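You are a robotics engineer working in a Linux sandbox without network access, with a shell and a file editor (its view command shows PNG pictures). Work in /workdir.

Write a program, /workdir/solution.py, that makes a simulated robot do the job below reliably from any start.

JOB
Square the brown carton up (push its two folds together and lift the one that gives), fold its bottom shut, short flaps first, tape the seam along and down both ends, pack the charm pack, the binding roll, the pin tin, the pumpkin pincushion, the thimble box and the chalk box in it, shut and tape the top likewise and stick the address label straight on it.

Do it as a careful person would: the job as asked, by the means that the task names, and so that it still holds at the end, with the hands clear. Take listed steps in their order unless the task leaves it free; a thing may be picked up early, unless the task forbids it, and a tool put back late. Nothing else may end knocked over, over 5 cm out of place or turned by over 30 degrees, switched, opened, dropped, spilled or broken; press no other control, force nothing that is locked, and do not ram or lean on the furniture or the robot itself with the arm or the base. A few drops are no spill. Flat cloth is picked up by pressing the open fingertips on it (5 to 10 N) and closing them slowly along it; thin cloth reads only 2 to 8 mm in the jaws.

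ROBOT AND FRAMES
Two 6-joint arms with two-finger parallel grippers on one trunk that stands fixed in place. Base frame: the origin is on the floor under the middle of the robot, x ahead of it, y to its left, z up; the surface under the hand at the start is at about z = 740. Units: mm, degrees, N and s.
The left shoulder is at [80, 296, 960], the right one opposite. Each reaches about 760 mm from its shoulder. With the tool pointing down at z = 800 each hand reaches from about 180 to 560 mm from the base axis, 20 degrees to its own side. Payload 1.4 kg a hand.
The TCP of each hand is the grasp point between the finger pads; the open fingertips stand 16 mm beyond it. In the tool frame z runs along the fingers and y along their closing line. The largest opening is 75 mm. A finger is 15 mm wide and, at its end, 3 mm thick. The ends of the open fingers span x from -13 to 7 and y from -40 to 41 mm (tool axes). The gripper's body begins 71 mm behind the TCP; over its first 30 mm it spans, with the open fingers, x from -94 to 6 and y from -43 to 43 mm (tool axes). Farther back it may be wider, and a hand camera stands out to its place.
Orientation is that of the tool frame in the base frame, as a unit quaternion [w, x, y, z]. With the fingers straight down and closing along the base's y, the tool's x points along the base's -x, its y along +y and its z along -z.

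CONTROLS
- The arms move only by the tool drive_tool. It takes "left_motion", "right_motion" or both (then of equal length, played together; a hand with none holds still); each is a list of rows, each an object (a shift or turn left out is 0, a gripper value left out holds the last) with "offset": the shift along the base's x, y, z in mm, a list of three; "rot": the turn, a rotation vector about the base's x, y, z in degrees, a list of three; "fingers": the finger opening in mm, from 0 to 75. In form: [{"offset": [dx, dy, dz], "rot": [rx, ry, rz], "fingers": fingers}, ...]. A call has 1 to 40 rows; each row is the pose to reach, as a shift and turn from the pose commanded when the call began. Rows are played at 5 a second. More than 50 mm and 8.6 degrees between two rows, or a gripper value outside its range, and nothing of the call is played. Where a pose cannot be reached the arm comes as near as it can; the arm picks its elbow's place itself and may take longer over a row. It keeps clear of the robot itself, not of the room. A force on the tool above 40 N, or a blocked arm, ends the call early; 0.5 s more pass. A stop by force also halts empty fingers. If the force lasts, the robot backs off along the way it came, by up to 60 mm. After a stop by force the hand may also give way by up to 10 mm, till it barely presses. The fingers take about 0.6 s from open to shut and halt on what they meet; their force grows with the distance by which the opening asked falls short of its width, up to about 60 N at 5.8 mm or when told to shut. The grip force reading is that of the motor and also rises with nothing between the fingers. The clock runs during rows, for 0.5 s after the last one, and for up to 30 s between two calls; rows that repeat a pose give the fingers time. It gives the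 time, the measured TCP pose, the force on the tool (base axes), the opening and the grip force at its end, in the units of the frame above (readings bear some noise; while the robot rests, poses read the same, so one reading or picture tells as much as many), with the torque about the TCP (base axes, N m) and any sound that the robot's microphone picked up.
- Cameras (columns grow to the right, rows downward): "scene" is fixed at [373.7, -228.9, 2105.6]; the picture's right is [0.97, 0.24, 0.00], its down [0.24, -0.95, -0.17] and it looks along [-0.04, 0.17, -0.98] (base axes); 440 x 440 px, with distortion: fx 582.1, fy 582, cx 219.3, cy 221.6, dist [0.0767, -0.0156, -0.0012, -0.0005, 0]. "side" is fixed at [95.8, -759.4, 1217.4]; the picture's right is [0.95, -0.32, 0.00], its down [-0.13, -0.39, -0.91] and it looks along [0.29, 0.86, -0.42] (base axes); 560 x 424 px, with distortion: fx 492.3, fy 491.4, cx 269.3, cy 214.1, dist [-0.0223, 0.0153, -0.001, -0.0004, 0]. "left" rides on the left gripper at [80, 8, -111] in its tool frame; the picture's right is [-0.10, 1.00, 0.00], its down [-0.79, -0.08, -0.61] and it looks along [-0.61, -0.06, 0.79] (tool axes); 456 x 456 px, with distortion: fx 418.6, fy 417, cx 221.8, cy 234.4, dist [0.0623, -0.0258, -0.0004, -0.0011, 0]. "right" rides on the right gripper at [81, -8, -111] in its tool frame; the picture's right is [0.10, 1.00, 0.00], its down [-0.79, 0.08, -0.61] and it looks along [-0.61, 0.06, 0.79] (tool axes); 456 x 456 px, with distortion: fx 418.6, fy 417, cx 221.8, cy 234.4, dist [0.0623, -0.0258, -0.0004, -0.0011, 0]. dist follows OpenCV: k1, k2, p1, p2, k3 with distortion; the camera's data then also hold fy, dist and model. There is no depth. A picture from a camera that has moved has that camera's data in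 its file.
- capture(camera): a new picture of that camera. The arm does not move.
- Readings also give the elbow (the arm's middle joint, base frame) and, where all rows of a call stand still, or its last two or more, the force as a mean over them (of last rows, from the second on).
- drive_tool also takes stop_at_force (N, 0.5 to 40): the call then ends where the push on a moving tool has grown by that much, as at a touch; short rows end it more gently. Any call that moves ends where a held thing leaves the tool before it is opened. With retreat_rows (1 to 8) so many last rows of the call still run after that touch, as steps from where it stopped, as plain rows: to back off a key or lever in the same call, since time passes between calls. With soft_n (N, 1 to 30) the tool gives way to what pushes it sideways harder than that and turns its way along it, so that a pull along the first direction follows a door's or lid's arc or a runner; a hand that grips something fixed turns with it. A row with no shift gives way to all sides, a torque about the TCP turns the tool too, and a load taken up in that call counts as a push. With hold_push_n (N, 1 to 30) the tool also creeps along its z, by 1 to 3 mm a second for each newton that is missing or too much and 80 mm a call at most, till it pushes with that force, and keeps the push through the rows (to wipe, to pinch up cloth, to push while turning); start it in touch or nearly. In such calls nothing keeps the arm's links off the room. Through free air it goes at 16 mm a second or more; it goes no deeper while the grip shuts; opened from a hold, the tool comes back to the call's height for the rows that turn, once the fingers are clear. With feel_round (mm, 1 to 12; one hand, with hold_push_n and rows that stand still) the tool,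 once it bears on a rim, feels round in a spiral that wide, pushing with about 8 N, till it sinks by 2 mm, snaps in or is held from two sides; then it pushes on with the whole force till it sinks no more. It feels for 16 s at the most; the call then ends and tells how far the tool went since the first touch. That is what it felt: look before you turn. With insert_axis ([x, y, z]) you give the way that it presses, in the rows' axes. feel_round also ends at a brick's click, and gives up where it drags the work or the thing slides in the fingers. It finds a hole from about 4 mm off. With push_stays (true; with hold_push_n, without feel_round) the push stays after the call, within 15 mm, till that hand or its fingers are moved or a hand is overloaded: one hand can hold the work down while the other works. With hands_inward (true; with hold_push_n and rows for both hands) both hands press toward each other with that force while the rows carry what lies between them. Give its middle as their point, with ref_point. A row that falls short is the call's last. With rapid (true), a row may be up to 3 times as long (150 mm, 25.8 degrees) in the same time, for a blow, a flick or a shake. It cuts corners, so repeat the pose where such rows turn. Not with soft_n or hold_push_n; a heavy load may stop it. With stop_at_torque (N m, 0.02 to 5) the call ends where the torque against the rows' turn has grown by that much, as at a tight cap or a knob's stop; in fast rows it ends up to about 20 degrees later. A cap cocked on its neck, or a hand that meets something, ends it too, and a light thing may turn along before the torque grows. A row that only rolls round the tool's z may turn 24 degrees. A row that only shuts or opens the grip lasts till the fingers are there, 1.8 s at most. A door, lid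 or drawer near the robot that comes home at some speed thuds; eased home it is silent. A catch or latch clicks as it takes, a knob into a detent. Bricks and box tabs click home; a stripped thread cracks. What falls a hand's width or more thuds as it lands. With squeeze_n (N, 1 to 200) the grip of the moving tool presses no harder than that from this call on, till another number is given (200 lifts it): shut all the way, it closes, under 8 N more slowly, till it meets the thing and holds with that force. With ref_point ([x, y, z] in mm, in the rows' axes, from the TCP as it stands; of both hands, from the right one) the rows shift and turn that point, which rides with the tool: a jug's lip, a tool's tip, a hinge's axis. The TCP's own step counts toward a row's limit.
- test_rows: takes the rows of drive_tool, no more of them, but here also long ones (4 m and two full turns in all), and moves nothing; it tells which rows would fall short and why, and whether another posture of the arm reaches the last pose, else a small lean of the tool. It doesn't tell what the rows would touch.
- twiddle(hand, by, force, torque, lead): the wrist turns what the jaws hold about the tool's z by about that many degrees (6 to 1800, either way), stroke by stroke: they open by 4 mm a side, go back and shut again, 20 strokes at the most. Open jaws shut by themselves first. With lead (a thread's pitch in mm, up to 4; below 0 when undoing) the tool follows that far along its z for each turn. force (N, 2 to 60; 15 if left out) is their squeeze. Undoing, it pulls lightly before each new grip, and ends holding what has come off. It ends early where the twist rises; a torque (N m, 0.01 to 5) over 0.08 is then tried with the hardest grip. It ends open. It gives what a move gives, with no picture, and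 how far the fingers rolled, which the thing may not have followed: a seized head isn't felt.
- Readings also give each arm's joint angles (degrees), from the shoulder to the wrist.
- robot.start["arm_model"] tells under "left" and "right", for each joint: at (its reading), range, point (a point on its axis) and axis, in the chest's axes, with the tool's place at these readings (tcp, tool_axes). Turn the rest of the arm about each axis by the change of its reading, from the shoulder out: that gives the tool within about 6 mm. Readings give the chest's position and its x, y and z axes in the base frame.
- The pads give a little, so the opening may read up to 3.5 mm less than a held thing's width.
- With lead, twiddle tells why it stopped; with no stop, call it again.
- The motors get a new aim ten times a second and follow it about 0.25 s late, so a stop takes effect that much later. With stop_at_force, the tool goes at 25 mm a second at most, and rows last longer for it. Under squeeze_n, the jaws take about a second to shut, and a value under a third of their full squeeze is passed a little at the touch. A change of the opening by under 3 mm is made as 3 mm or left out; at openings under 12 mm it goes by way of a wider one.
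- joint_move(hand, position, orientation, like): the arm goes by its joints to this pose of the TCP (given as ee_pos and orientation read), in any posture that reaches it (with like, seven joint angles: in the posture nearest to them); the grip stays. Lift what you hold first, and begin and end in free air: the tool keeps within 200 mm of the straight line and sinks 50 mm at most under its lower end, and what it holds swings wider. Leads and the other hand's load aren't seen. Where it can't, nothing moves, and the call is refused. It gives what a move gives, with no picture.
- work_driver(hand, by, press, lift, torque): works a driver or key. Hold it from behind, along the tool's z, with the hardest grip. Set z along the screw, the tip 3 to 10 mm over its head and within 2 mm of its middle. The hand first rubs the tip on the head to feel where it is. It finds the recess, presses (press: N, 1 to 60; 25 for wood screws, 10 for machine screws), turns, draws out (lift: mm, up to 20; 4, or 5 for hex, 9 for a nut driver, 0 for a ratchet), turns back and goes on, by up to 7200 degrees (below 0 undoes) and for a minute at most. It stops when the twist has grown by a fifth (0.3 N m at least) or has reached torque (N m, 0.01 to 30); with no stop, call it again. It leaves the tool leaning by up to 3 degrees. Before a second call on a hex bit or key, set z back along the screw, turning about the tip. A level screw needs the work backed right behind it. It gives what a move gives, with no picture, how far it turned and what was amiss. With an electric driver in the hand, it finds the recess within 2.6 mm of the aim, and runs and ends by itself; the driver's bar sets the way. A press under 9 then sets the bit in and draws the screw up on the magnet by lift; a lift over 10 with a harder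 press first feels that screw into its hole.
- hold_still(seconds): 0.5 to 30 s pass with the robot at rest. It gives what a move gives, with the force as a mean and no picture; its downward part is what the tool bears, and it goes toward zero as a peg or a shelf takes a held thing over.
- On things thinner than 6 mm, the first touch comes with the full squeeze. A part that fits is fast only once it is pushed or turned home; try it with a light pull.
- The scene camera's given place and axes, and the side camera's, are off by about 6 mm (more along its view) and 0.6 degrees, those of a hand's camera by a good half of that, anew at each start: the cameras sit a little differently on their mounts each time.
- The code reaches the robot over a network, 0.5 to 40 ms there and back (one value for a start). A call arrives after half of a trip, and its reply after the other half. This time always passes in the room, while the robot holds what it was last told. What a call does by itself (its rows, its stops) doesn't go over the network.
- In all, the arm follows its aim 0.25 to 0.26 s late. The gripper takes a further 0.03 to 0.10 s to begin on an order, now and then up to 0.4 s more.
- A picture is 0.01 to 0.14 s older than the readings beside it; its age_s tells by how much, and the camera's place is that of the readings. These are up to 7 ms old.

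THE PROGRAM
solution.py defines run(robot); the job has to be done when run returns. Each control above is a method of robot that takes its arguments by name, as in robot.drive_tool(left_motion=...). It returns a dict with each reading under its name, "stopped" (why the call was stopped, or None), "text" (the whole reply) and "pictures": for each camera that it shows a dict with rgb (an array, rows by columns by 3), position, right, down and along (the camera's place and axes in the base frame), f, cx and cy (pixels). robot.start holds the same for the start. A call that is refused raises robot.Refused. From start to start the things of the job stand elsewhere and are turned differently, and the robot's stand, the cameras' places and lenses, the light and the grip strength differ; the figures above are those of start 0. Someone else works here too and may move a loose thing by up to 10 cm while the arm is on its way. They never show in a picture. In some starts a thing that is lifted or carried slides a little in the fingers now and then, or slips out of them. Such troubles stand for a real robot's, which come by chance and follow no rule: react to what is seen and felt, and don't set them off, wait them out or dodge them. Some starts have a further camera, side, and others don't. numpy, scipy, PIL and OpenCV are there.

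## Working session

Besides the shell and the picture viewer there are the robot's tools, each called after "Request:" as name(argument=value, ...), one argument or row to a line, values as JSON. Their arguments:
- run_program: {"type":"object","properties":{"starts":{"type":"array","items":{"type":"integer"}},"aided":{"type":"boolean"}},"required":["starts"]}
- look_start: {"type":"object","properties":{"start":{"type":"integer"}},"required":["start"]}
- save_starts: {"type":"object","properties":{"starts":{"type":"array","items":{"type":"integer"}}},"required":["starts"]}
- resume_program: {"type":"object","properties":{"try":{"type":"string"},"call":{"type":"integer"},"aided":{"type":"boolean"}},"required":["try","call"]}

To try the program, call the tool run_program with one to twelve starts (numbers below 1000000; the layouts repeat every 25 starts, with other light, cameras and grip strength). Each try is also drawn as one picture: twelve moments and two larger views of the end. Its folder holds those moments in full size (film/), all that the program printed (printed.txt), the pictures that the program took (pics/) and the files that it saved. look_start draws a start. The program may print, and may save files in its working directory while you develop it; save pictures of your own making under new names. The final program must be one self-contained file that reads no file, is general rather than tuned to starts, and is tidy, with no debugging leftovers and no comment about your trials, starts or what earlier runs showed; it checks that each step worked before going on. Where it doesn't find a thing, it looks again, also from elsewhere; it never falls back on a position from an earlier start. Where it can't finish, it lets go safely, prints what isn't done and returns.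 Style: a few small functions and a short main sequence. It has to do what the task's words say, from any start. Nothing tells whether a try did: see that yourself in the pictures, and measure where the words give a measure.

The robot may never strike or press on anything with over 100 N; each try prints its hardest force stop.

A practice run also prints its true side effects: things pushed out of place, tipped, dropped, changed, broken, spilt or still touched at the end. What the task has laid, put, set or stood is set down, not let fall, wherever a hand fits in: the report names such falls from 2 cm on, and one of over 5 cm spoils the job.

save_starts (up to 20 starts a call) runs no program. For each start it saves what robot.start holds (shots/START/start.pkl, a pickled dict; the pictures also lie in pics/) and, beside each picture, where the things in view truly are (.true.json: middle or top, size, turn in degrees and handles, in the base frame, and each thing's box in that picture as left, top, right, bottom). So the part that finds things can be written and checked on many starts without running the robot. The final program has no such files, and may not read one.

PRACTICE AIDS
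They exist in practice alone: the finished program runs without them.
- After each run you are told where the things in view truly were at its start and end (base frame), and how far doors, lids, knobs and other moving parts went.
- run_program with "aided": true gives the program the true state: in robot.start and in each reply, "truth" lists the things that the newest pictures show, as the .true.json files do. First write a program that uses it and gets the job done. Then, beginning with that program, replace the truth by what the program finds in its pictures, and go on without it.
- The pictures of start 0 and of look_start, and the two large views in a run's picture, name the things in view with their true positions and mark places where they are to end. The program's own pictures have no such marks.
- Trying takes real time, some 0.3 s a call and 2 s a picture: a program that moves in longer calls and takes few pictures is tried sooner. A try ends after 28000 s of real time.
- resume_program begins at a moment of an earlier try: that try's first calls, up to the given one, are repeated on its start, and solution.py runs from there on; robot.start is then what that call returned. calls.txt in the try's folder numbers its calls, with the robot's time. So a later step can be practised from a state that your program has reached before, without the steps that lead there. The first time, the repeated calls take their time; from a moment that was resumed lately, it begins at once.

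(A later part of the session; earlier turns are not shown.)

```bash
cd /workdir; cat src/base.py src/plan.py
```

```text
import contextlib
import functools
import itertools
import math

import cv2
import numpy as np
from scipy.spatial.distance import cdist
from scipy.spatial.transform import Rotation

TABLE = 740.0
X, Y, Z = np.eye(3)
SIDE = {"left": 1.0, "right": -1.0}
OTHER = {"left": "right", "right": "left"}
LIMITS = np.array([[-148, 173], [-88, 118], [20, 175], [-88, 88], [2, 178], [-118, 118]], float)
SAG = np.array([0, 0.055, 0.07, 0.3, 0.9, 0])  # degrees for each N m at a joint
PLAY = 0.1  # degrees of slack either way in the first joint
STIFFNESS = np.radians([80, 80, 80, 10, 10, 10])  # N m for each degree that a motor trails its aim


class Failed(Exception):
    """A step could not be done."""


# ---------------------------------------------------------------- geometry

def vec(*a):
    return np.array(a, float)


def norm(v):
    return float(np.linalg.norm(v))


def unit(v):
    return np.asarray(v, float) / norm(v)


def wrap(deg, period=360.0):
    return (deg + period / 2) % period - period / 2


def cos(deg):
    return np.cos(np.radians(deg))


def sin(deg):
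    return np.sin(np.radians(deg))


def heading(v):
    return math.degrees(math.atan2(v[1], v[0]))


def rotmat(v):
    return cv2.Rodrigues(np.radians(np.asarray(v, float)))[0]


def rotvec(R):
    return np.degrees(Rotation.from_matrix(R).as_rotvec())


class Pose:
    """A place and an orientation; pose * pose chains them and pose * points moves points."""

    def __init__(self, p=(0, 0, 0), R=None):
        self.p = np.array(p, float)
        self.R = np.eye(3) if R is None else R

    def __mul__(self, other):
        if isinstance(other, Pose):
            return Pose(self.p + self.R @ other.p, self.R @ other.R)
        return np.asarray(other, float) @ self.R.T + self.p

    def __add__(self, shift):
        return Pose(self.p + shift, self.R)

    def inv(self):
        return Pose(-self.R.T @ self.p, self.R.T)

    def toward(self, other, share):
        return Pose(self.p + share * (other.p - self.p), rotmat(share * rotvec(other.R @ self.R.T)) @ self.R)

    def gap(self, other):
        """Millimetres and degrees to another pose."""
        return norm(other.p - self.p), norm(rotvec(other.R @ self.R.T))


def axes(along, camera_side):
    """Tool axes with the fingers along one direction and the camera toward another."""
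    z = unit(along)
    x = unit(camera_side - z * np.dot(camera_side, z))
    return np.column_stack([x, np.cross(z, x), z])


DOWN = axes(-Z, -X)


# ---------------------------------------------------------------- arm model

def shoulder(hand):
    return vec(60, 300 * SIDE[hand], 960)


def joints(hand, pose):
    """Joint angles for a pose, and by how many degrees they keep inside their ranges."""
    s, R = SIDE[hand], pose.R
    w = pose.p - 166.3 * R[:, 2] - 44.0 * R[:, 0] - shoulder(hand)
    az = math.atan2(w[1], w[0])
    c, n = math.cos(az), math.sin(az)
    A = np.array([[c, n, 0], [-n, c, 0], [0, 0, 1]]) @ R
    yaw = math.asin(max(-1.0, min(1.0, A[1, 2])))
    pitch = math.atan2(-A[2, 2], A[0, 2])
    roll = math.atan2(A[1, 0], A[1, 1])
    r = math.hypot(w[0], w[1]) - 20 - 74 * math.cos(pitch)
    h = w[2] + 74 * math.sin(pitch)
    reach = math.hypot(r, h)
    d = min(max(reach, 20.0), 516.0)
    lift = math.atan2(r, h) - math.acos((264 ** 2 + d * d - 252.24 ** 2) / (528 * d))
    elbow = math.pi - math.acos((264 ** 2 + 252.24 ** 2 - d * d) / (528 * 252.24)) + 0.24017
    q = np.degrees([-s * az, lift, elbow, pitch + math.pi / 2 - lift - elbow,
                    math.pi / 2 + s * yaw, -s * roll])
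    return q, min((q - LIMITS[:, 0]).min(), (LIMITS[:, 1] - q).min(), 515 - reach)


def forward(hand, q):
    """The tool's pose at these joint angles, and each joint's point and axis."""
    s = SIDE[hand]
    links = ((shoulder(hand), -s * Z, q[0]), (20 * X, Y, q[1]), (264 * Z, Y, q[2] - 90),
             (vec(245, 0, 60), Y, q[3]), (74 * X, s * Z, q[4] - 90), (0 * X, -s * X, q[5]))
    p, R, points, hinges = np.zeros(3), np.eye(3), [], []
    for shift, axis, angle in links:
        p = p + R @ shift
        points.append(p)
        hinges.append(R @ axis)
        R = R @ rotmat(axis * angle)
    tool = Pose(p + R @ vec(166.3, 0, -44), R @ np.column_stack([-Z, Y, X]))
    return tool, np.array(points), np.array(hinges)


def sag(hand, q):
    """How far each joint gives under the arm's own weight."""
    tool, P, A = forward(hand, q)
    centres = np.array([(P[1] + P[2]) / 2, (P[2] + P[3]) / 2, P[4], P[4] + 20 * tool.R[:, 2], P[4] + 80 * tool.R[:, 2]])
    weights = vec(1.3, 0.9, 0.45, 0.35, 0.6) * 9.81e-3
    moments = np.array([weights[max(j - 1, 0):] @ (centres[max(j - 1, 0):] - P[j]) for j in range(6)])
    return SAG * (moments[:, 0] * A[:, 1] - moments[:, 1] * A[:, 0])


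def subdivide(hands, a, b):
    """Even steps between two sets of joint angles, each short enough for one row."""
    count, haste = 0.5, 2
    while haste > 1:
        count = math.ceil(count * haste)
        steps = np.linspace(a, b, count + 1)
        ways = [[forward(hand, q[k])[0] for q in steps] for k, hand in enumerate(hands)]
        haste = np.max([p.gap(q) / vec(44, 7.6) for way in ways for p, q in zip(way, way[1:])])
    return steps[1:]


class Arm:
    """One arm, with the errors between what its motors read and where it truly is."""

    def __init__(self, name):
        self.name = name
        self.q = np.zeros(6)
        self.errors = np.zeros(15)  # joint offsets, base shift, camera shift, camera turn
        self.push = np.zeros(3)  # the force that the tool is to exert
        self.point = vec(0, 0, 16)  # where on the tool it does so
        self.load = (0.0, np.zeros(3))  # the weight carried, and where on the tool
        self.held = np.zeros((0, 4))  # balls that fill what is carried, in tool axes

    def true(self, q):
        return forward(self.name, q + self.errors[:6] + sag(self.name, q))[0] + self.errors[6:9]

    def angles(self, pose):
        q = joints(self.name, pose + -self.errors[6:9])[0] - self.errors[:6]
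        return q - sag(self.name, q)

    def command(self, pose, push):
        """The motor angles to aim at for the soft arm to stand at a pose while it pushes."""
        q = self.angles(pose)
        tool, P, A = forward(self.name, q)
        moments = np.cross(tool * self.point - P, push) + np.cross(tool * self.load[1] - P, Z * self.load[0])
        torques = (moments * A).sum(1) / 1000
        return np.clip(q + torques / STIFFNESS + torques * SAG, *LIMITS.T)

    def lacking(self):
        """The further force that would take the working point to its goal."""
        tool, P, A = forward(self.name, self.angles(self.goal))
        J = np.cross(A, tool * self.point - P)
        give = J.T @ (np.radians(1 / STIFFNESS)[:, None] * J) / 1000
        return np.linalg.solve(give + 0.3 * np.eye(3), self.lag)

    @property
    def lag(self):
        return self.goal * self.point - self.pose * self.point

    def margin(self, pose):
        q, room = joints(self.name, pose + -self.errors[6:9])
        q = q - self.errors[:6]
        return min(room, (q - LIMITS[:, 0]).min(), (LIMITS[:, 1] - q).min(), (q[2] - 35) / 2)

    def update(self, reply):
        w, x, y, z = reply[self.name + "_orientation"]
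        self.read = Pose(reply[self.name + "_ee_pos"], Rotation.from_quat([x, y, z, w]).as_matrix())
        q = joints(self.name, self.read)[0]
        self.q = vec(np.clip(self.q[0], q[0] - PLAY, q[0] + PLAY), *q[1:])
        self.force = np.array(reply[self.name + "_wrist_force"])
        self.width = reply[self.name + "_gripper_width"]

    @property
    def pose(self):
        return self.true(self.q)


class Rig:
    """The robot, driven in true poses."""

    def __init__(self, robot):
        self.robot = robot
        self.left, self.right = Arm("left"), Arm("right")
        self.arms = {"left": self.left, "right": self.right}
        self.errors = np.zeros(6)  # shift and turn of the scene camera
        self.things = {}  # the blocks that each known thing fills
        self.table, self.clutter = None, False  # maps of the table and of the unknown things on it
        self.note(robot.start)
        for arm in self.arms.values():
            arm.aim, arm.goal = arm.read, arm.pose

    def blocks(self, *but):
        return [b for name, blocks in self.things.items() if name not in but for b in blocks]

    def note(self, reply):
        self.reply = reply
        for arm in self.arms.values():
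            arm.update(reply)

    def play(self, tracks, fingers=None, **options):
        """Plays a list of (pose, push) for each hand, easing in and out; tells whether all of it was played."""
        arms = [self.arms[name] for name in tracks]
        stations = [[joints(arm.name, arm.aim)[0]] + [arm.command(*row) for row in tracks[arm.name]] for arm in arms]
        stations = np.array(stations).swapaxes(0, 1)
        steps = [stations[0]] + [q for a, b in zip(stations, stations[1:]) for q in subdivide(list(tracks), a, b)]
        for first in range(0, len(steps) - 1, 38):
            q = np.pad(steps[first:first + 39], ((1, 2), (0, 0), (0, 0)), "edge")
            aims = [[forward(name, a)[0] for a in (q[:-2, k] + q[1:-1, k] + q[2:, k]) / 3] for k, name in enumerate(tracks)]
            for arm, poses in zip(arms, aims):
                rows = [{"offset": (a.p - arm.aim.p).tolist(), "rot": rotvec(a.R @ arm.aim.R.T).tolist()} for a in poses]
                if fingers and arm.name in fingers:
                    rows[0]["fingers"] = float(fingers[arm.name])
                options[arm.name + "_motion"] = rows
            self.note(self.robot.drive_tool(**options))
            if self.reply["stopped"] or "as far as the arm can" in self.reply["text"]:
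                for arm in arms:
                    self.settle(arm)
                return False
            for arm, poses in zip(arms, aims):
                arm.aim, (arm.goal, arm.push) = poses[-1], tracks[arm.name][-1]
        return True

    def settle(self, arm):
        """After a call that ended early, aims the arm at where it stands."""
        arm.aim, arm.goal, arm.push = arm.read, arm.pose, np.zeros(3)
        x, y, z, w = Rotation.from_matrix(arm.aim.R).as_quat()
        with contextlib.suppress(self.robot.Refused):
            self.note(self.robot.joint_move(hand=arm.name, position=arm.aim.p.tolist(), orientation=[w, x, y, z]))

    def move(self, speed=150, spin=36, fingers=None, push=None, rest=0, **goals):
        """Moves the hands in straight lines through their waypoints, in step; a new push builds up on the first leg."""
        ways = {name: goals.pop(name) for name in SIDE if name in goals}
        ways = {name: [self.arms[name].goal] + (w if isinstance(w, list) else [w]) for name, w in ways.items()}
        pushes = {name: (self.arms[name].push, (push or {}).get(name, np.zeros(3))) for name in ways}
        tracks = {name: [] for name in ways}
        for k in range(1, max(map(len, ways.values()))):
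            legs = {name: (w[min(k - 1, len(w) - 1)], w[min(k, len(w) - 1)]) for name, w in ways.items()}
            far, angle = np.max([a.gap(b) for a, b in legs.values()], axis=0)
            change = max(norm(b - a) for a, b in pushes.values()) if k == 1 else 0
            rows = max(1, math.ceil(5 * max(far / speed, angle / spin) + change / 4 - 0.01))
            for name, (a, b) in legs.items():
                old, new = pushes[name]
                tracks[name] += [(a.toward(b, s), new if k > 1 else old + s * (new - old)) for s in np.arange(1, rows + 1) / rows]
        return self.play({name: t + t[-1:] * rest for name, t in tracks.items()}, fingers, **goals)

    def lead(self, limit=15, tries=3, near=4, **ways):
        """Leads the hands through waypoints, pushing as hard as it takes up to a limit; tells the last lag in mm."""
        arms = [self.arms[name] for name in ways]
        for poses in zip(*ways.values()):
            for _ in range(tries):
                push = {arm.name: arm.push + arm.lacking() for arm in arms}
                push = {name: f * min(1, limit / (norm(f) + 0.01)) for name, f in push.items()}
                self.move(speed=60, push=push, **dict(zip(ways, poses)))
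                lag = max(norm(arm.lag) for arm in arms)
                if lag < near:
                    break
        return lag

    def grip(self, rows=2, squeeze=None, **widths):
        options = {} if squeeze is None else {"squeeze_n": squeeze}
        return self.play({name: [(self.arms[name].goal, self.arms[name].push)] * rows for name in widths}, widths, **options)


# ---------------------------------------------------------------- keeping clear

CUBE = np.array(list(itertools.product((-1, 1), repeat=3)))


class Block:
    """A box-shaped obstacle."""

    def __init__(self, pose, size):
        self.pose, self.half = pose, np.asarray(size, float) / 2

    @property
    def corners(self):
        return self.pose * (CUBE * self.half)


def upright(p, yaw=0.0):
    return Pose(p, rotmat(yaw * Z))


def tip(p, R):
    """The tool pose with these axes whose fingertips are at p."""
    return Pose(p - 16 * R[:, 2], R)


@functools.cache
def gripper_balls(width):
    """Balls (x, y, z, radius) that fill the gripper in tool axes, the fingertips first."""
    finger = ((16, 2, (-5, 4)), (0, 4.5, (-19, -8, 2)), (-18, 7.5, (-32, -16, -1)), (-34, 10, (-52, -28, -4)), (-52, 12, (-84, -58, -32, -6)))
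    balls = [(x, s * (width / 2 + r), z, r) for z, r, xs in finger for x in xs for s in (1, -1)]
    balls += [(x, y, -68, 13) for x in (-82, -57, -32, -7) for y in (-31, 0, 31)]
    balls += [(-44, 0, z, 31) for z in (-95, -120, -145, -170)]
    return np.array(balls + [(x, 0, -117, 8) for x in (0, 20, 40, 60)] + [(88, 0, -113, 22)], float)


def lowest(pose, width):
    """The height of the gripper's lowest point."""
    balls = gripper_balls(round(width))
    return ((pose * balls[:, :3])[:, 2] - balls[:, 3]).min()


def arm_balls(arm, pose, width):
    """Balls that fill the gripper, the wrist and the arm, and last what it holds."""
    s, q = SIDE[arm.name], joints(arm.name, pose)[0]
    out = vec(cos(q[0]), -s * sin(q[0]), 0)
    pitch = q[1:4].sum() - 90
    ahead, above = out * cos(pitch) - Z * sin(pitch), out * sin(pitch) + Z * cos(pitch)
    wrist = pose * vec(-44, 0, -166.3)
    root = shoulder(arm.name) + 20 * out
    elbow = root + 264 * (out * sin(q[1]) + Z * cos(q[1]))
    shares = np.array([[0], [0.2], [0.4], [0.6], [0.8]])
    links = np.vstack([wrist + 40 * above, wrist + 80 * above, wrist - 37 * ahead,
                       (wrist - 74 * ahead) * (1 - shares) + elbow * shares, elbow * (1 - shares) + root * shares])
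    balls = gripper_balls(round(width))
    return (np.vstack([pose * balls[:, :3], links, pose * arm.held[:, :3]]),
            np.concatenate([balls[:, 3], np.full(len(links), 38), arm.held[:, 3]]))


def distances(points, blocks):
    """Signed distance from each point to the nearest block."""
    p, R, half = (np.array(a) for a in zip(*((b.pose.p, b.pose.R, b.half) for b in blocks)))
    d = np.abs((points - p[:, None]) @ R) - half[:, None]
    return (np.linalg.norm(np.maximum(d, 0), axis=2) + np.minimum(d.max(2), 0)).min(0)


def between(one, other):
    """The gap between two sets of balls."""
    return (cdist(one[0], other[0]) - one[1][:, None] - other[1]).min()


BODY = [Block(Pose(p), size) for p, size in (((55, 300, 930), (115, 115, 140)), ((55, -300, 930), (115, 115, 140)),
                                             ((40, 0, 845), (260, 860, 80)), ((0, 0, 1300), (100, 100, 900)))]


def gap(arm, pose, width, blocks, touched=(), other=None):
    """The millimetres that an arm keeps from everything; its fingertips may meet the table and what is touched."""
    points, radii = balls = arm_balls(arm, pose, width)
    gaps = [(points[10:, 2] - radii[10:]).min() - TABLE, (distances(points[:56], BODY) - radii[:56]).min()]
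    if blocks:
        gaps.append((distances(points, blocks) - radii).min())
    if touched:
        gaps.append((distances(points[16:], touched) - radii[16:]).min())
    if other:
        gaps.append(between(balls, other) - 10)
    return min(gaps)


def room(arm, pose, *surroundings):
    """The least that a pose leaves to spare, in degrees of a joint or in millimetres."""
    margin = arm.margin(pose)
    return margin - 50 if margin < 0 else min(margin, gap(arm, pose, *surroundings))


def route(start, end, spare):
    """Joint angles that lead from start to end and keep clear, grown as a tree from either end."""
    ends = [(q, spare(q) - 2) for q in (start, end)]

    def free(a, b):
        steps = np.linspace(a, b, 2 + int(np.abs(b - a).max() / 2))
        return all(spare(q) >= min(20, *(least + norm(q - e) / 2 for e, least in ends)) for q in steps[::-1])

    if free(start, end):
        return [start, end]
    trees, rng = ([[start]], [[end]]), np.random.default_rng(0)
    for k in range(1500):
        mine, theirs = trees[k % 2], trees[1 - k % 2]
        way = mine[int(len(mine) * rng.random() ** 2)]
        q = np.clip(way[-1] + rng.normal(0, 1, 6) * rng.uniform(5, 30), LIMITS[:, 0] + 8, LIMITS[:, 1] - 8)
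        if free(way[-1], q):
            mine.append(way + [q])
            near = min(theirs, key=lambda w: norm(w[-1] - q))
            if free(q, near[-1]):
                return (mine[-1] + near[::-1])[::-1 if k % 2 else 1]
    raise Failed("no free way for the arm")


def travel(g, hand, goal, width=None):
    """Takes a hand to a pose, clear of everything, and sets its fingers."""
    arm, other = g.arms[hand], g.arms[OTHER[hand]]
    if width is not None and width < arm.width - 5:
        g.grip(**{hand: width})
    blocks, other = g.blocks(), arm_balls(other, other.pose, other.width)

    def spare(q):
        pose = forward(hand, q)[0]
        sound = norm(joints(hand, pose)[0] - q) < 1 and norm((pose * vec(-44, 0, -166) - shoulder(hand))[:2]) > 70
        return gap(arm, arm.true(q), max(arm.width, width or 0), blocks, (), other) if sound else -np.inf

    if arm.margin(goal) < -5 or spare(arm.angles(goal)) < 0:
        raise Failed(f"the {hand} hand cannot get to {np.round(goal.p)}")
    way = route(arm.angles(arm.goal), arm.angles(goal), spare)
    return g.play({hand: [(arm.true(q), 0 * Z) for q in way[1:]]}, None if width is None else {hand: width})


def best(options, rate):
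    """The option whose worst rating is highest, and that rating; rate yields an option's ratings one by one."""
    winner, record = None, -np.inf
    for option in options:
        worst = np.inf
        for rating in rate(option):
            worst = min(worst, rating)
            if worst <= record:
                break
        else:
            winner, record = option, worst
    return winner, record
```

```bash
cd /workdir; cat src/sight.py src/things.py; cat src/dev.py; cat mk lg crop off.py p1.py
```

```text
# ---------------------------------------------------------------- pictures

def disc(radius):
    return cv2.getStructuringElement(cv2.MORPH_ELLIPSE, (2 * radius + 1,) * 2)


class View:
    """A picture, with where its camera and the arms stood."""

    def __init__(self, g, name):
        picture = g.robot.capture(camera=name)["pictures"][name]
        self.name, self.rgb = name, np.asarray(picture["rgb"], np.uint8)
        self.lens = np.array([[picture["f"], 0, picture["cx"]], [0, picture.get("fy", picture["f"]), picture["cy"]], [0, 0, 1]])
        self.dist = np.array(picture.get("dist", np.zeros(5)), float)
        axes_given = Rotation.from_matrix(np.column_stack([picture[k] for k in ("right", "down", "along")]))
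        self.mount = (g.arms[name].read.inv() if name in SIDE else Pose()) * Pose(picture["position"], axes_given.as_matrix())
        self.stood = {hand: (arm.q, arm.width) for hand, arm in g.arms.items()}
        self.place(g)
        self.mask(g)

    def place(self, g):
        """Puts the camera where it truly is."""
        arm = g.arms.get(self.name)
        carrier, errors = (arm.true(self.stood[arm.name][0]), arm.errors[9:]) if arm else (Pose(), g.errors)
        self.pose = carrier * Pose(self.mount.p + errors[:3], rotmat(errors[3:]) @ self.mount.R)

    def mask(self, g):
        """Marks the pixels that the robot leaves in sight."""
        free = np.ones(self.rgb.shape[:2], np.uint8)
        for hand, (q, width) in self.stood.items():
            points, radii = arm_balls(g.arms[hand], g.arms[hand].true(q), width)
            for pixel, radius, depth in zip(self.pixels(points), radii, (points - self.pose.p) @ self.pose.R[:, 2]):
                if depth > radius + 25:
                    spare = 4 if hand == self.name else 15
                    cv2.circle(free, pixel.astype(int), int(self.lens[0, 0] * (radius + spare) / depth), 0, -1)
        self.free = free > 0
        if self.name in SIDE:
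            self.free[int(0.84 * len(free)):] = False

    def pixels(self, points):
        p = (np.asarray(points, float) - self.pose.p) @ self.pose.R
        xy = np.clip(p[..., :2] / np.maximum(p[..., 2:], 1), -20, 20)
        r = np.minimum((xy * xy).sum(-1, keepdims=True), 1)
        k1, k2, p1, p2, k3 = self.dist
        xy = xy * (1 + r * (k1 + r * (k2 + r * k3)) + 2 * xy @ vec([p2], [p1])) + r * vec(p2, p1)
        return xy * self.lens.diagonal()[:2] + self.lens[:2, 2]

    def rays(self, pixels):
        """Directions through pixels, in the camera's axes."""
        xy = cv2.undistortPoints(np.asarray(pixels, float).reshape(-1, 1, 2), self.lens, self.dist).reshape(-1, 2)
        rays = np.column_stack([xy, np.ones(len(xy))])
        return rays / np.linalg.norm(rays, axis=1, keepdims=True)

    def colours(self):
        """For each pixel the logarithms of red and of blue over green, and of brightness, less those of the table."""
        light = np.log(cv2.GaussianBlur(self.rgb.astype(np.float32), (0, 0), 0.6) + 2)
        colours = np.dstack([light[..., ::2] - light[..., 1:2], light[..., 1]])
        table = vec(-0.13, -0.34, 4.6)
        green = colours[(np.abs(colours - table) < (0.1, 0.15, 0.9)).all(2)]
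        return colours - np.float32(np.median(green, 0) if len(green) > 2000 else table)

    def outline(self, solids, spare=0):
        """The pixels that convex solids cover, and so many more round them."""
        covered = np.zeros(self.free.shape, np.uint8)
        for solid in solids:
            cv2.fillConvexPoly(covered, cv2.convexHull(np.int32(self.pixels(solid) * 16)), 1, shift=4)
        return cv2.dilate(covered, disc(spare)) > 0

    def sample(self, image, points):
        """What an image laid over this picture holds at a grid of points."""
        return cv2.remap(image.astype(np.float32), self.pixels(points).astype(np.float32), None, cv2.INTER_LINEAR)


def like(colour, tolerance):
    """A tone: it rates colours from 1 near this one down to -1 beyond the tolerance."""
    def tone(colours):
        return np.clip(2.5 * (1 - np.linalg.norm((colours - np.float32(colour)) / np.float32(tolerance), axis=2)), -1, 1)
    return tone


GRID = np.dstack([*np.mgrid[100:1000:4.0, -900:500:4.0], np.full((225, 350), TABLE)])  # the table's plane


def spot(views, tone, shape, height, yaws, hidden=(), within=True):
    """Where on the table a shape best covers a tone, as x, y and yaw, and how well, up to 1."""
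    total, count = 0, 0.3
    for view in views:
        shown = view.sample(view.free & ~view.outline(hidden, 1), GRID + height * Z)
        total, count = total + shown * tone(view.sample(view.colours, GRID + height * Z)), count + shown
    ratings = []
    for yaw in yaws:
        stamp = np.zeros((111, 111), np.float32)
        for solid in shape((0, 0, yaw)):
            cv2.fillConvexPoly(stamp, cv2.convexHull(np.int32(solid[:, 1::-1] / 4 + 55.5)), 1)
        ratings.append(np.where(within, cv2.filter2D(total / count, -1, stamp / stamp.sum()), -1))
    k, i, j = np.unravel_index(np.argmax(ratings), np.shape(ratings))
    return vec(*GRID[i, j, :2], yaws[k]), ratings[k][i, j]


class Pane:
    """The part of a picture round some solids, as a tone at an even scale."""

    def __init__(self, view, tone, solids, hidden, margin, grain):
        points = np.concatenate(solids)
        size = max(100, (points.mean(0) - view.pose.p) @ view.pose.R[:, 2]) / view.lens[0, 0]
        pixels, end = view.pixels(points), np.array(view.free.shape[::-1])
        self.low = np.clip(pixels.min(0) - margin / size, 0, end - 4).astype(int)
        high = np.clip(pixels.max(0) + margin / size, self.low + 4, end).astype(int)
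        self.view, self.zoom = view, size / grain
        tones = (tone(view.colours) * (view.free & ~view.outline(hidden, 1)))[self.low[1]:high[1], self.low[0]:high[0]]
        self.tones = cv2.resize(np.float32(tones), None, fx=self.zoom, fy=self.zoom)

    def cover(self, solids):
        covered = np.zeros(self.tones.shape, np.uint8)
        for corners in np.int32(((self.view.pixels(solids) - self.low + 0.5) * self.zoom - 0.5) * 16):
            cv2.fillConvexPoly(covered, cv2.convexHull(corners), 1, shift=4)
        return covered

    def score(self, solids):
        covered = self.cover(solids)
        return cv2.mean(self.tones, covered)[0] * cv2.countNonZero(covered)

    def faults(self, solids):
        """The pixels that speak against an outline, and those along it."""
        covered = self.cover(solids)
        wrong = np.where(covered, self.tones < 0, cv2.dilate(covered, disc(10)) * (self.tones > 0))
        return vec(wrong.sum(), ((covered > cv2.erode(covered, disc(1))) & (self.tones != 0)).sum())


def fit(views, tone, shape, start, spread, hidden=(), grain=1.0):
    """The numbers near start with which a shape's outline best covers a tone, and the mm by which it is still off."""
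    start, spread = np.array(start, float), np.array(spread, float)
    panes = [Pane(view, tone, shape(start), hidden, 25 + 3 * spread[0], grain) for view in views]
    panes = sorted(panes, key=lambda pane: -pane.faults(shape(start))[1])[:4]
    rng, middle, scatter = np.random.default_rng(0), np.zeros(len(start)), np.eye(len(start))
    for _ in range(10 + 3 * np.count_nonzero(spread)):
        steps = rng.multivariate_normal(0 * middle, scatter, 24)
        scores = [sum(pane.score(solids) for pane in panes) - 5 * x @ x for x in middle + steps for solids in [shape(start + x * spread)]]
        steps = steps[np.argsort(scores)[-6:]]
        middle, scatter = middle + steps.mean(0), 0.6 * scatter + 0.4 * steps.T @ steps / 6
    numbers = start + middle * spread
    wrong, rim = sum(pane.faults(shape(numbers)) for pane in panes)
    return numbers, grain * wrong / rim if rim > 100 else np.inf


# ---------------------------------------------------------------- calibration

SURVEY = {
    "left": ((-25, 0, 135, 70, 40, 5), (10, 30, 85, 80, 35, 25), (30, -25, 150, 10, 75, 95), (20, 10, 80, 65, 80, 80),
             (40, -20, 105, 75, 100, 25), (25, 5, 130, -15, 90, -100), (45, -10, 150, -10, 125, -95), (25, 30, 60, 80, 95, -90)),
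    "right": ((0, 30, 95, 75, 40, 40), (-25, -5, 135, 35, 35, 65), (10, -15, 125, 30, 100, 95), (50, -25, 110, 75, 95, 60),
              (30, 20, 115, 15, 145, -80), (20, 0, 145, -20, 130, -95), (30, -20, 130, 30, 85, -80), (-20, 25, 60, 70, 75, -100))}
PARK = {hand: Pose((230, 480 * s, 990), rotmat(30 * s * Z) @ DOWN) for hand, s in SIDE.items()}


def features(view):
    """Rays to the distinct spots of a picture, and their descriptors."""
    grey = cv2.cvtColor(view.rgb, cv2.COLOR_RGB2GRAY)
    sift = cv2.SIFT_create(contrastThreshold=0.012 * grey.mean() / 100)
    spots, codes = sift.detectAndCompute(grey, view.free.astype(np.uint8))
    if len(spots) < 3:
        return np.tile(Z, (3, 1)), np.zeros((3, 128))
    return view.rays(np.array([s.pt for s in spots]) - 0.25), np.sqrt(codes / codes.sum(1, keepdims=True))


def matches(views):
    """For each spot seen in two pictures, the numbers of both and its ray in each."""
    found = []
    for (i, (rays, codes)), (j, (others, theirs)) in itertools.combinations(enumerate(map(features, views)), 2):
        apart = cdist(codes, theirs)
        nearest, (first, second) = apart.argmin(1), np.sort(apart, 1)[:, :2].T
        good = np.flatnonzero((first < np.minimum(0.75 * second, 0.5)) & (apart.argmin(0)[nearest] == np.arange(len(codes))))
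        found += [((i, j), (rays[k], others[nearest[k]])) for k in good if len(good) >= 4]
    if len(found) < 50:
        raise Failed("the cameras show too little to calibrate the arms")
    return [np.array(column) for column in zip(*found)]


def calibrate(g, views, pairs, touches=()):
    """Finds the errors of arms and cameras that make matching rays meet and put the touches on the table."""
    numbers, rays = pairs
    spread = np.array(([0.7] * 3 + [3] * 3 + [15] * 3 + [3] * 3 + [0.3] * 3) * 2 + [6] * 3 + [0.5] * 3)

    def misses(errors):
        g.left.errors, g.right.errors, g.errors = np.split(errors, [15, 30])
        for view in views:
            view.place(g)
        p, R = (np.array(a)[numbers] for a in zip(*((v.pose.p, v.pose.R) for v in views)))
        d = np.einsum("nkij,nkj->nki", R, rays)
        normals = np.cross(p[:, 1:] - p[:, :1], d)
        heights = [lowest(arm.true(q), 0) - TABLE for arm, q in touches]
        return np.append(420 * (normals[:, 0] * d[:, 1]).sum(1) / np.linalg.norm(normals, axis=(1, 2)), heights)

    errors = np.concatenate([g.left.errors, g.right.errors, g.errors])
    for scale in (2, 1, 1) if touches else (40, 40, 20, 20, 10, 10, 5, 5, 3, 2, 2, 1, 1):
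        miss = misses(errors)
        slopes = np.column_stack([(misses(errors + step) - miss) / 0.01 for step in 0.01 * np.eye(36)])
        weights = np.where(np.arange(len(miss)) < len(rays), (scale + miss ** 2 / scale) ** -2, 1)
        errors = errors - np.linalg.solve(slopes.T * weights @ slopes + np.diag(spread ** -2), slopes.T * weights @ miss + errors / spread ** 2)
    agreeing = (np.abs(misses(errors)) < 1).sum()
    for view in views:
        view.mask(g)
    for arm in g.arms.values():
        arm.goal = arm.true(joints(arm.name, arm.aim)[0])
    return agreeing


def survey(g):
    """Pictures from above and from many postures of both arms."""
    g.play({hand: [(arm.pose + 40 * Z, 0 * Z), (PARK[hand], 0 * Z)] for hand, arm in g.arms.items()}, dict(left=75, right=75))
    views = [View(g, "scene")]
    for postures in zip(*SURVEY.values()):
        g.play({hand: [(forward(hand, q)[0], 0 * Z)] * 3 for hand, q in zip(SURVEY, postures)})
        views += [View(g, hand) for hand in SIDE]
    return views


# ---------------------------------------------------------------- the things on the table

BARE = like((0, 0.01, -0.1), (0.085, 0.16, 1.6))
BROWN = like((0.37, -0.2, 0), (0.17, 0.19, 9))
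RED = like((1.1, 0.1, 0), (0.62, 0.3, 9))
SLATE = like((0.11, 0.3, -1.1), (0.13, 0.22, 0.95))
WHITE = like((0.17, 0.17, 0.65), (0.17, 0.25, 0.7))
ROUND = np.array([(cos(a), sin(a), z) for z in (-1, 1) for a in range(0, 360, 30)])
SQUARE = np.tile(CUBE, (3, 1))
PLUMP = np.array([(r * cos(a), r * sin(a), z) for r, z in ((0.6, -1), (0.95, -0.5), (0.95, 0.2), (0.6, 0.75)) for a in range(0, 360, 30)])
GOODS = {  # form, size, mean colour
    "pumpkin pincushion": (PLUMP, (51, 51, 32), (0.6, -0.42)),
    "chalk box": (CUBE, (66, 42, 20), (0.5, 0.12)),
    "thimble box": (CUBE, (36, 36, 32), (0.31, 0.34)),
    "binding roll": (ROUND, (52, 52, 38), (0.06, -0.26)),
    "charm pack": (CUBE, (55, 55, 24), (0.22, 0.04)),
    "pin tin": (ROUND, (50, 50, 21), (0.03, 0.13))}


def placed(numbers):
    """The frame on the table at an x, a y and a yaw."""
    return upright((*numbers[:2], TABLE), numbers[2])


def part(form, centre, size):
    return form * np.array(size) / 2 + centre


def rigid(*parts):
    """The shape of a thing that is made of these convex parts."""
    return lambda numbers: placed(numbers) * np.array(parts)


FLAT = rigid(part(CUBE, (0, 70, 3), (242, 200, 6)), part(CUBE, (0, -70, 10), (242, 200, 5)), part(CUBE, (0, 0, 4), (234, 338, 6)))
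GUN = rigid(part(SQUARE, (-90.5, -17, 29), (127, 22, 30)), part(ROUND, (34, 10, 54), (72, 72, 2)))
FEEDER = rigid(part(CUBE, (37.5, 0, 37), (118, 120, 74)))
LABEL = rigid(part(CUBE, (0, 0, 75), (90, 56, 0.4)))


def gun_blocks(gun):
    return [Block(gun * Pose(p), size) for p, size in (((-90, -17, 22), (128, 24, 44)), ((34, 10, 29), (108, 80, 58)),
                                                       ((34, 10, 29), (80, 108, 58)), ((117, -22, 28), (76, 82, 56)))]


def solids(blocks):
    return [block.corners for block in blocks]


def filled(colours):
    """The tone of anything but bare table."""
    return cv2.morphologyEx(-BARE(colours), cv2.MORPH_CLOSE, disc(2))


def map_table(g, views):
    """Notes where the table is, and as clutter whatever stands on it that is not known."""
    bare, seen = False, False
    for view in views:
        bare |= view.sample(view.free & (filled(view.colours) < 0), GRID) > 0.5
        seen |= view.sample(view.free & ~view.outline(solids(g.blocks("clutter") + BODY[2:3]), 4), GRID) > 0.99
    if g.table is None:
        wide = cv2.morphologyEx(np.uint8(bare), cv2.MORPH_OPEN, disc(2))
        count, numbers, stats, _ = cv2.connectedComponentsWithStats(wide)
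        g.table = cv2.fillConvexPoly(0 * wide, cv2.convexHull(cv2.findNonZero(wide * (stats[numbers, 4] > 500))), 1)
    g.clutter = np.where(seen | bare, ~bare, g.clutter) & (cv2.erode(g.table, disc(2)) > 0)
    lumps = cv2.morphologyEx(np.uint8(g.clutter), cv2.MORPH_OPEN, disc(2))
    g.things["clutter"] = []
    for j, i, wide, deep, area in cv2.connectedComponentsWithStats(lumps)[2][1:]:
        height = 270 if min(wide, deep) > 25 and area > 2500 else 40
        g.things["clutter"].append(Block(Pose(GRID[i, j] + vec(2 * deep - 2, 2 * wide - 2, height / 2)), (4 * deep, 4 * wide, height)))


def find(g, views, name, tone, shape, height, yaws, worst, coarse=None):
    """The x, y and yaw of a thing, or None if the pictures do not show it."""
    hidden = solids(g.blocks(name, "clutter"))
    numbers, rating = spot(views, coarse or tone, shape, height, yaws, hidden, g.table)
    numbers, off = fit(views, tone, shape, numbers, (6, 6, 6 * (len(yaws) > 1)), hidden, 0.6)
    log(name, numbers, "%.2f" % rating, off)
    return numbers if rating > 0 and off < worst else None


def find_flat(g, views):
    """The frame of the flat carton, with y toward the fold where its short panel lies on top."""
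    numbers = find(g, views, "carton", BROWN, FLAT, 8, range(-90, 90, 6), 4)
    if numbers is not None:
        slots = np.array([[(x, y + d, 10) for x in (-105, -85, -65, 65, 85, 105) for y in (30, -30)] for d in range(-6, 7)])
        darkest = views[0].sample(views[0].colours[..., 2], placed(numbers) * slots).min(0).reshape(-1, 2).mean(0)
        flat = placed(numbers + 180 * Z * darkest.argmin())
        g.things["carton"] = [Block(flat * Pose(6 * Z), (242, 340, 12))]
        return flat


def find_gun(g, views):
    """The frame of the tape gun, with x from its handle to its roller."""
    numbers = find(g, views, "gun", RED, GUN, 48, range(0, 360, 8), 4)
    if numbers is not None:
        g.things["gun"] = gun_blocks(placed(numbers))
        return placed(numbers)


def find_label(g, views):
    """The frame under the label, with x from its free end onto the feeder."""
    hidden = solids(g.blocks("label", "clutter"))
    feeder = placed(spot(views, SLATE, FEEDER, 74, range(0, 90, 10), hidden, g.table)[0]) * (37.5 * X)
    numbers, _ = spot(views, WHITE, LABEL, 75, range(0, 180, 8), hidden, np.linalg.norm(GRID - feeder, axis=2) < 70)
    numbers, off = fit(views, WHITE, LABEL, numbers, (5, 5, 5), (), 0.5)
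    log("label", numbers, off)
    if off < 4:
        label = placed(numbers + 180 * Z * ((placed(numbers).inv() * feeder)[0] < 0))
        g.things["label"] = [Block(label * Pose((37.5, 0, 38)), (118, 120, 76)), Block(label * Pose(75 * Z), (90, 56, 2))]
        return label


def find_good(g, views, name):
    """The frame under one of the goods."""
    form, size, colour = GOODS[name]

    def coarse(colours):
        return (1 - np.linalg.norm(cv2.GaussianBlur(colours[..., :2], (0, 0), 2.5) - np.float32(colour), axis=2) / (0.12 + 0.3 * norm(colour))).clip(-1) + (filled(colours) - 1) / 3

    shape = rigid(part(form, size[2] / 2 * Z, size))
    numbers = find(g, views, name, filled, shape, size[2] - 4, range(0, 180, 10) if form is CUBE else (0,), 4, coarse)
    if numbers is not None:
        g.things[name] = [Block(placed(numbers) * Pose(size[2] / 2 * Z), size)]
        return placed(numbers)

import pickle, re, base64, io, time, zlib
np.set_printoptions(precision=1, suppress=True, linewidth=200)
RESUME = None
class DEV:
    n = 0; g = None; T = {}; views = []; said = []; f = None
def log(*a):
    print(re.sub(r'\[ +', '[', re.sub(' +', ' ', ' '.join('%.1f' % x if isinstance(x, float) else str(x) for x in a))), file=DEV.f, flush=True)
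class _Pk(pickle.Pickler):
    def persistent_id(s, o):
        if type(o).__name__ in ('Pose', 'Block', 'View', 'Carton', 'Good', 'Floor', 'Arm', 'Spot') and not isinstance(o, type): return (type(o).__name__, dict(o.__dict__))
class _Up(pickle.Unpickler):
    def persistent_load(s, i):
        o = globals()[i[0]].__new__(globals()[i[0]]); o.__dict__.update(i[1]); return o
def dumps(o): b = io.BytesIO(); _Pk(b).dump(o); return b.getvalue()
def loads(b): return _Up(io.BytesIO(b)).load()
def keep(g):
    pickle.dump((DEV.n, zlib.compress(dumps(({h: dict(a.__dict__) for h, a in g.arms.items()}, {k: v for k, v in g.__dict__.items() if k not in ('robot', 'arms', 'left', 'right', 'reply', 'views')})))), DEV.st); DEV.st.flush()
class Taped:
    def __init__(s, robot): s.r = robot
    def __getattr__(s, k):
        f = getattr(s.r, k)
        if k in ('start', 'Refused'): return f
        def call(**kw):
            keep(DEV.g) if DEV.g else 0
            r = f(**kw); DEV.n += 1
            DEV.last = {t['name']: t for t in r.get('truth', [])} if k == 'capture' else {}; DEV.T.update(DEV.last)
            odd = [l for l in r['text'].split('\n') if not l.startswith(('t:', 'left_', 'right_', 'chest', 'left joints', 'right joints', 'taken', 'truth', 'stops so'))]
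            if odd or r['stopped']: log('  #%d' % DEV.n, k, r['stopped'], odd)
            return r
        return call
_rig, _view = Rig.__init__, View.__init__
def _rig2(g, robot):
    DEV.f = open('log.txt', 'w'); DEV.st = open('states.bin', 'wb'); DEV.vf = open('views.bin', 'wb')
    _rig(g, Taped(robot)); DEV.g = g
    if RESUME:
        DEV.n = RESUME[0]
        arms, rest = loads(zlib.decompress(base64.b64decode(RESUME[1])))
        for h, d in arms.items(): g.arms[h].__dict__.update(d)
        g.__dict__.update(rest)
def _view2(v, g, name):
    _view(v, g, name); v.truth = DEV.last; v.n = DEV.n
    pickle.dump(dumps(v), DEV.vf); DEV.vf.flush()
Rig.__init__, View.__init__ = _rig2, _view2
def side(g):
    if 'side' in g.robot.start['pictures'] or RESUME:
        try: g.robot.capture(camera='side')
        except g.robot.Refused: pass
def state(g, tag='', pic=False, show=('brown carton',)):
    if pic: side(g)
    o = []
    for n, t in sorted(DEV.T.items()):
        if 'now' in t: o.append(''.join(w[0] for w in n.split()[2:]).upper()[:2] + '=%d' % t['now'])
        elif n in show: o.append('%s%s y%d t%d' % (n.split()[-1], np.array(t['centre'], int), t['yaw'], t['tilt']))
    a = ' | '.join('%s %s e%s F%s w%.0f' % (h[0], np.round(m.pose * m.point).astype(int), np.round(-m.lag).astype(int), np.round(m.force).astype(int), m.width) for h, m in g.arms.items() if m.goal.gap(PARK[h])[0] > 30)
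    log('#%d' % DEV.n, tag, a, ' '.join(x for x in o if x not in DEV.said and not x.endswith(('=0', '=1')))); DEV.said = o
#!/usr/bin/env python3
# mk files... [@run:call]   (dev build);  mk final
import sys,pickle,base64,glob,os,py_compile,re
os.chdir('/workdir')
fs=[a for a in sys.argv[1:] if a[0]!='@' and a!='final']
core=[f'src/{n}.py' for n in 'base plan sight things carton tape goods main'.split() if os.path.exists(f'src/{n}.py')]
if 'final' in sys.argv:
    s=''.join(l for f in core for l in open(f) if not re.match(r'\s*(log|state|side)\(',l))
else: s=''.join(open(f).read() for f in core+['src/dev.py']+fs)
for a in sys.argv[1:]:
    if a[0]=='@':
        r,c,*k=a[1:].split(':'); d=glob.glob(f'runs/{r}*')[0] if '_' not in r else f'runs/{r.replace("_","_start")}'; f=open(d+'/states.bin','rb'); S={}
        try:
            while 1: n,b=pickle.load(f); S[n]=b
        except EOFError: pass
        s+='\nRESUME = (%s, %r)\n'%(c,base64.b64encode(S[int((k or [c])[0])])); print(d)
open('solution.py','w').write(s); py_compile.compile('solution.py',doraise=True)
#!/bin/bash
cd /workdir; R=$(ls -dt runs/*/ | head -1); echo $R; cat $R/log.txt
#!/usr/bin/env python3
# crop glob x y w h scale cols : crops of the newest run's pictures -> v/a.png
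import sys,glob,os,cv2,numpy as np
os.chdir('/workdir'); R=sorted(glob.glob('runs/*/'),key=os.path.getmtime)[-1]
x,y,w,h=map(int,sys.argv[2:6]); s=float(sys.argv[6]); c=int(sys.argv[7]); skip=int(sys.argv[8]) if len(sys.argv)>8 else 1
o=[]; cv2.imwrite('v/a.png',np.zeros((8,8,3),'uint8'))
for f in sorted(glob.glob(R+'pics/'+sys.argv[1]+'.png'))[skip:]:
    i=cv2.resize(cv2.imread(f)[y:y+h,x:x+w],None,fx=s,fy=s,interpolation=cv2.INTER_CUBIC if s>1 else cv2.INTER_AREA); i=(255*(i/255)**.7).astype('uint8')
    cv2.putText(i,f.split('/')[-1][:-4],(3,12),0,.4,(0,255,255)); o.append(i)
while len(o)%c:o.append(o[0]*0)
cv2.imwrite('v/a.png',np.vstack([np.hstack(o[i:i+c]) for i in range(0,len(o),c)]))
# offline access to the sources and to recorded views
import os,glob,sys
os.chdir('/workdir')
exec(''.join(open(f'src/{n}.py').read() for n in 'base plan sight things carton tape goods main dev'.split() if os.path.exists(f'src/{n}.py')))
def log(*a): pass
def stream(f):
    f=open(f,'rb')
    try:
        while 1: yield pickle.load(f)
    except (EOFError,pickle.UnpicklingError): pass
def rundir(r): return glob.glob(f'runs/{r}*')[0] if '_' not in r else r if r.startswith('runs') else f'runs/{r.replace("_","_start")}'
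def views_of(r): return [loads(b) for b in stream(rundir(r)+'/views.bin')]
def rig_of(r,n=None):
    S=dict(stream(rundir(r)+'/states.bin')); arms,rest=loads(zlib.decompress(S[max(S) if n is None else n]))
    g=Rig.__new__(Rig); g.left,g.right=Arm('left'),Arm('right'); g.arms=dict(left=g.left,right=g.right)
    for h,d in arms.items(): g.arms[h].__dict__.update(d)
    g.__dict__.update(rest); return g
def montage(ims,cols,name='v/a.png',gamma=.7,scale=1):
    H=max(i.shape[0] for i in ims); W=max(i.shape[1] for i in ims); o=[]
    for i in ims:
        if i.ndim==2: i=np.dstack([i]*3)
        z=np.zeros((H,W,3),'uint8'); z[:i.shape[0],:i.shape[1]]=255*(np.clip(i[:,:,::-1],0,255)/255)**gamma; o.append(z)
    while len(o)%cols: o.append(o[0]*0)
    im=np.vstack([np.hstack(o[i:i+cols]) for i in range(0,len(o),cols)])
    cv2.imwrite(name,im if scale==1 else cv2.resize(im,None,fx=scale,fy=scale,interpolation=cv2.INTER_AREA))
exec(open('/workdir/off.py').read())
from tr import truth
def log(*a): global LAST; LAST=a
ims=[]
for r in sys.argv[1:]:
    g=rig_of(r); V=views_of(r)[:17]; T=truth(int(r.split('_')[1])%25); g.table=None; g.clutter=False; g.things={}; t0=time.time()
    for v in V: T.update(v.truth); v.place(g); v.mask(g)
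    map_table(g,V); o=r
    for n,f in [('brown carton',find_flat),('red tape gun',find_gun),('address label',find_label)]+[(n,functools.partial(find_good,name=n)) for n in GOODS]:
        P=f(g,V); t=T.get(n); o+='\n  %s '%n.split()[-1][:5]
        if P is None: o+='NONE'
        elif t:
            p=P*vec(0,70*(n=='brown carton'),0); o+='%s %.1f'%((p-t['centre'])[:2],wrap(heading(P.R[:,0])-t['yaw']-90*(n[0] in'ab'),90 if n in GOODS else 360))
        o+=' (%s %.1f)'%(LAST[2] if len(LAST)>3 else '',LAST[-1])
    map_table(g,V); print(re.sub(r'\s+',' ',o),'%.0fs'%(time.time()-t0))
    im=V[0].sample(V[0].rgb,GRID)*(.5+.5*g.table[...,None]); im=np.ascontiguousarray(im.astype('uint8'))
    for n,bs in g.things.items():
        for b in bs: cv2.polylines(im,[cv2.convexHull(np.int32((b.corners-GRID[0,0])[:,1::-1]/4+.5))],1,(255,0,0) if n=='clutter' else (255,255,0))
    ims.append(im[::-1,::-1])
montage(ims,3)
```

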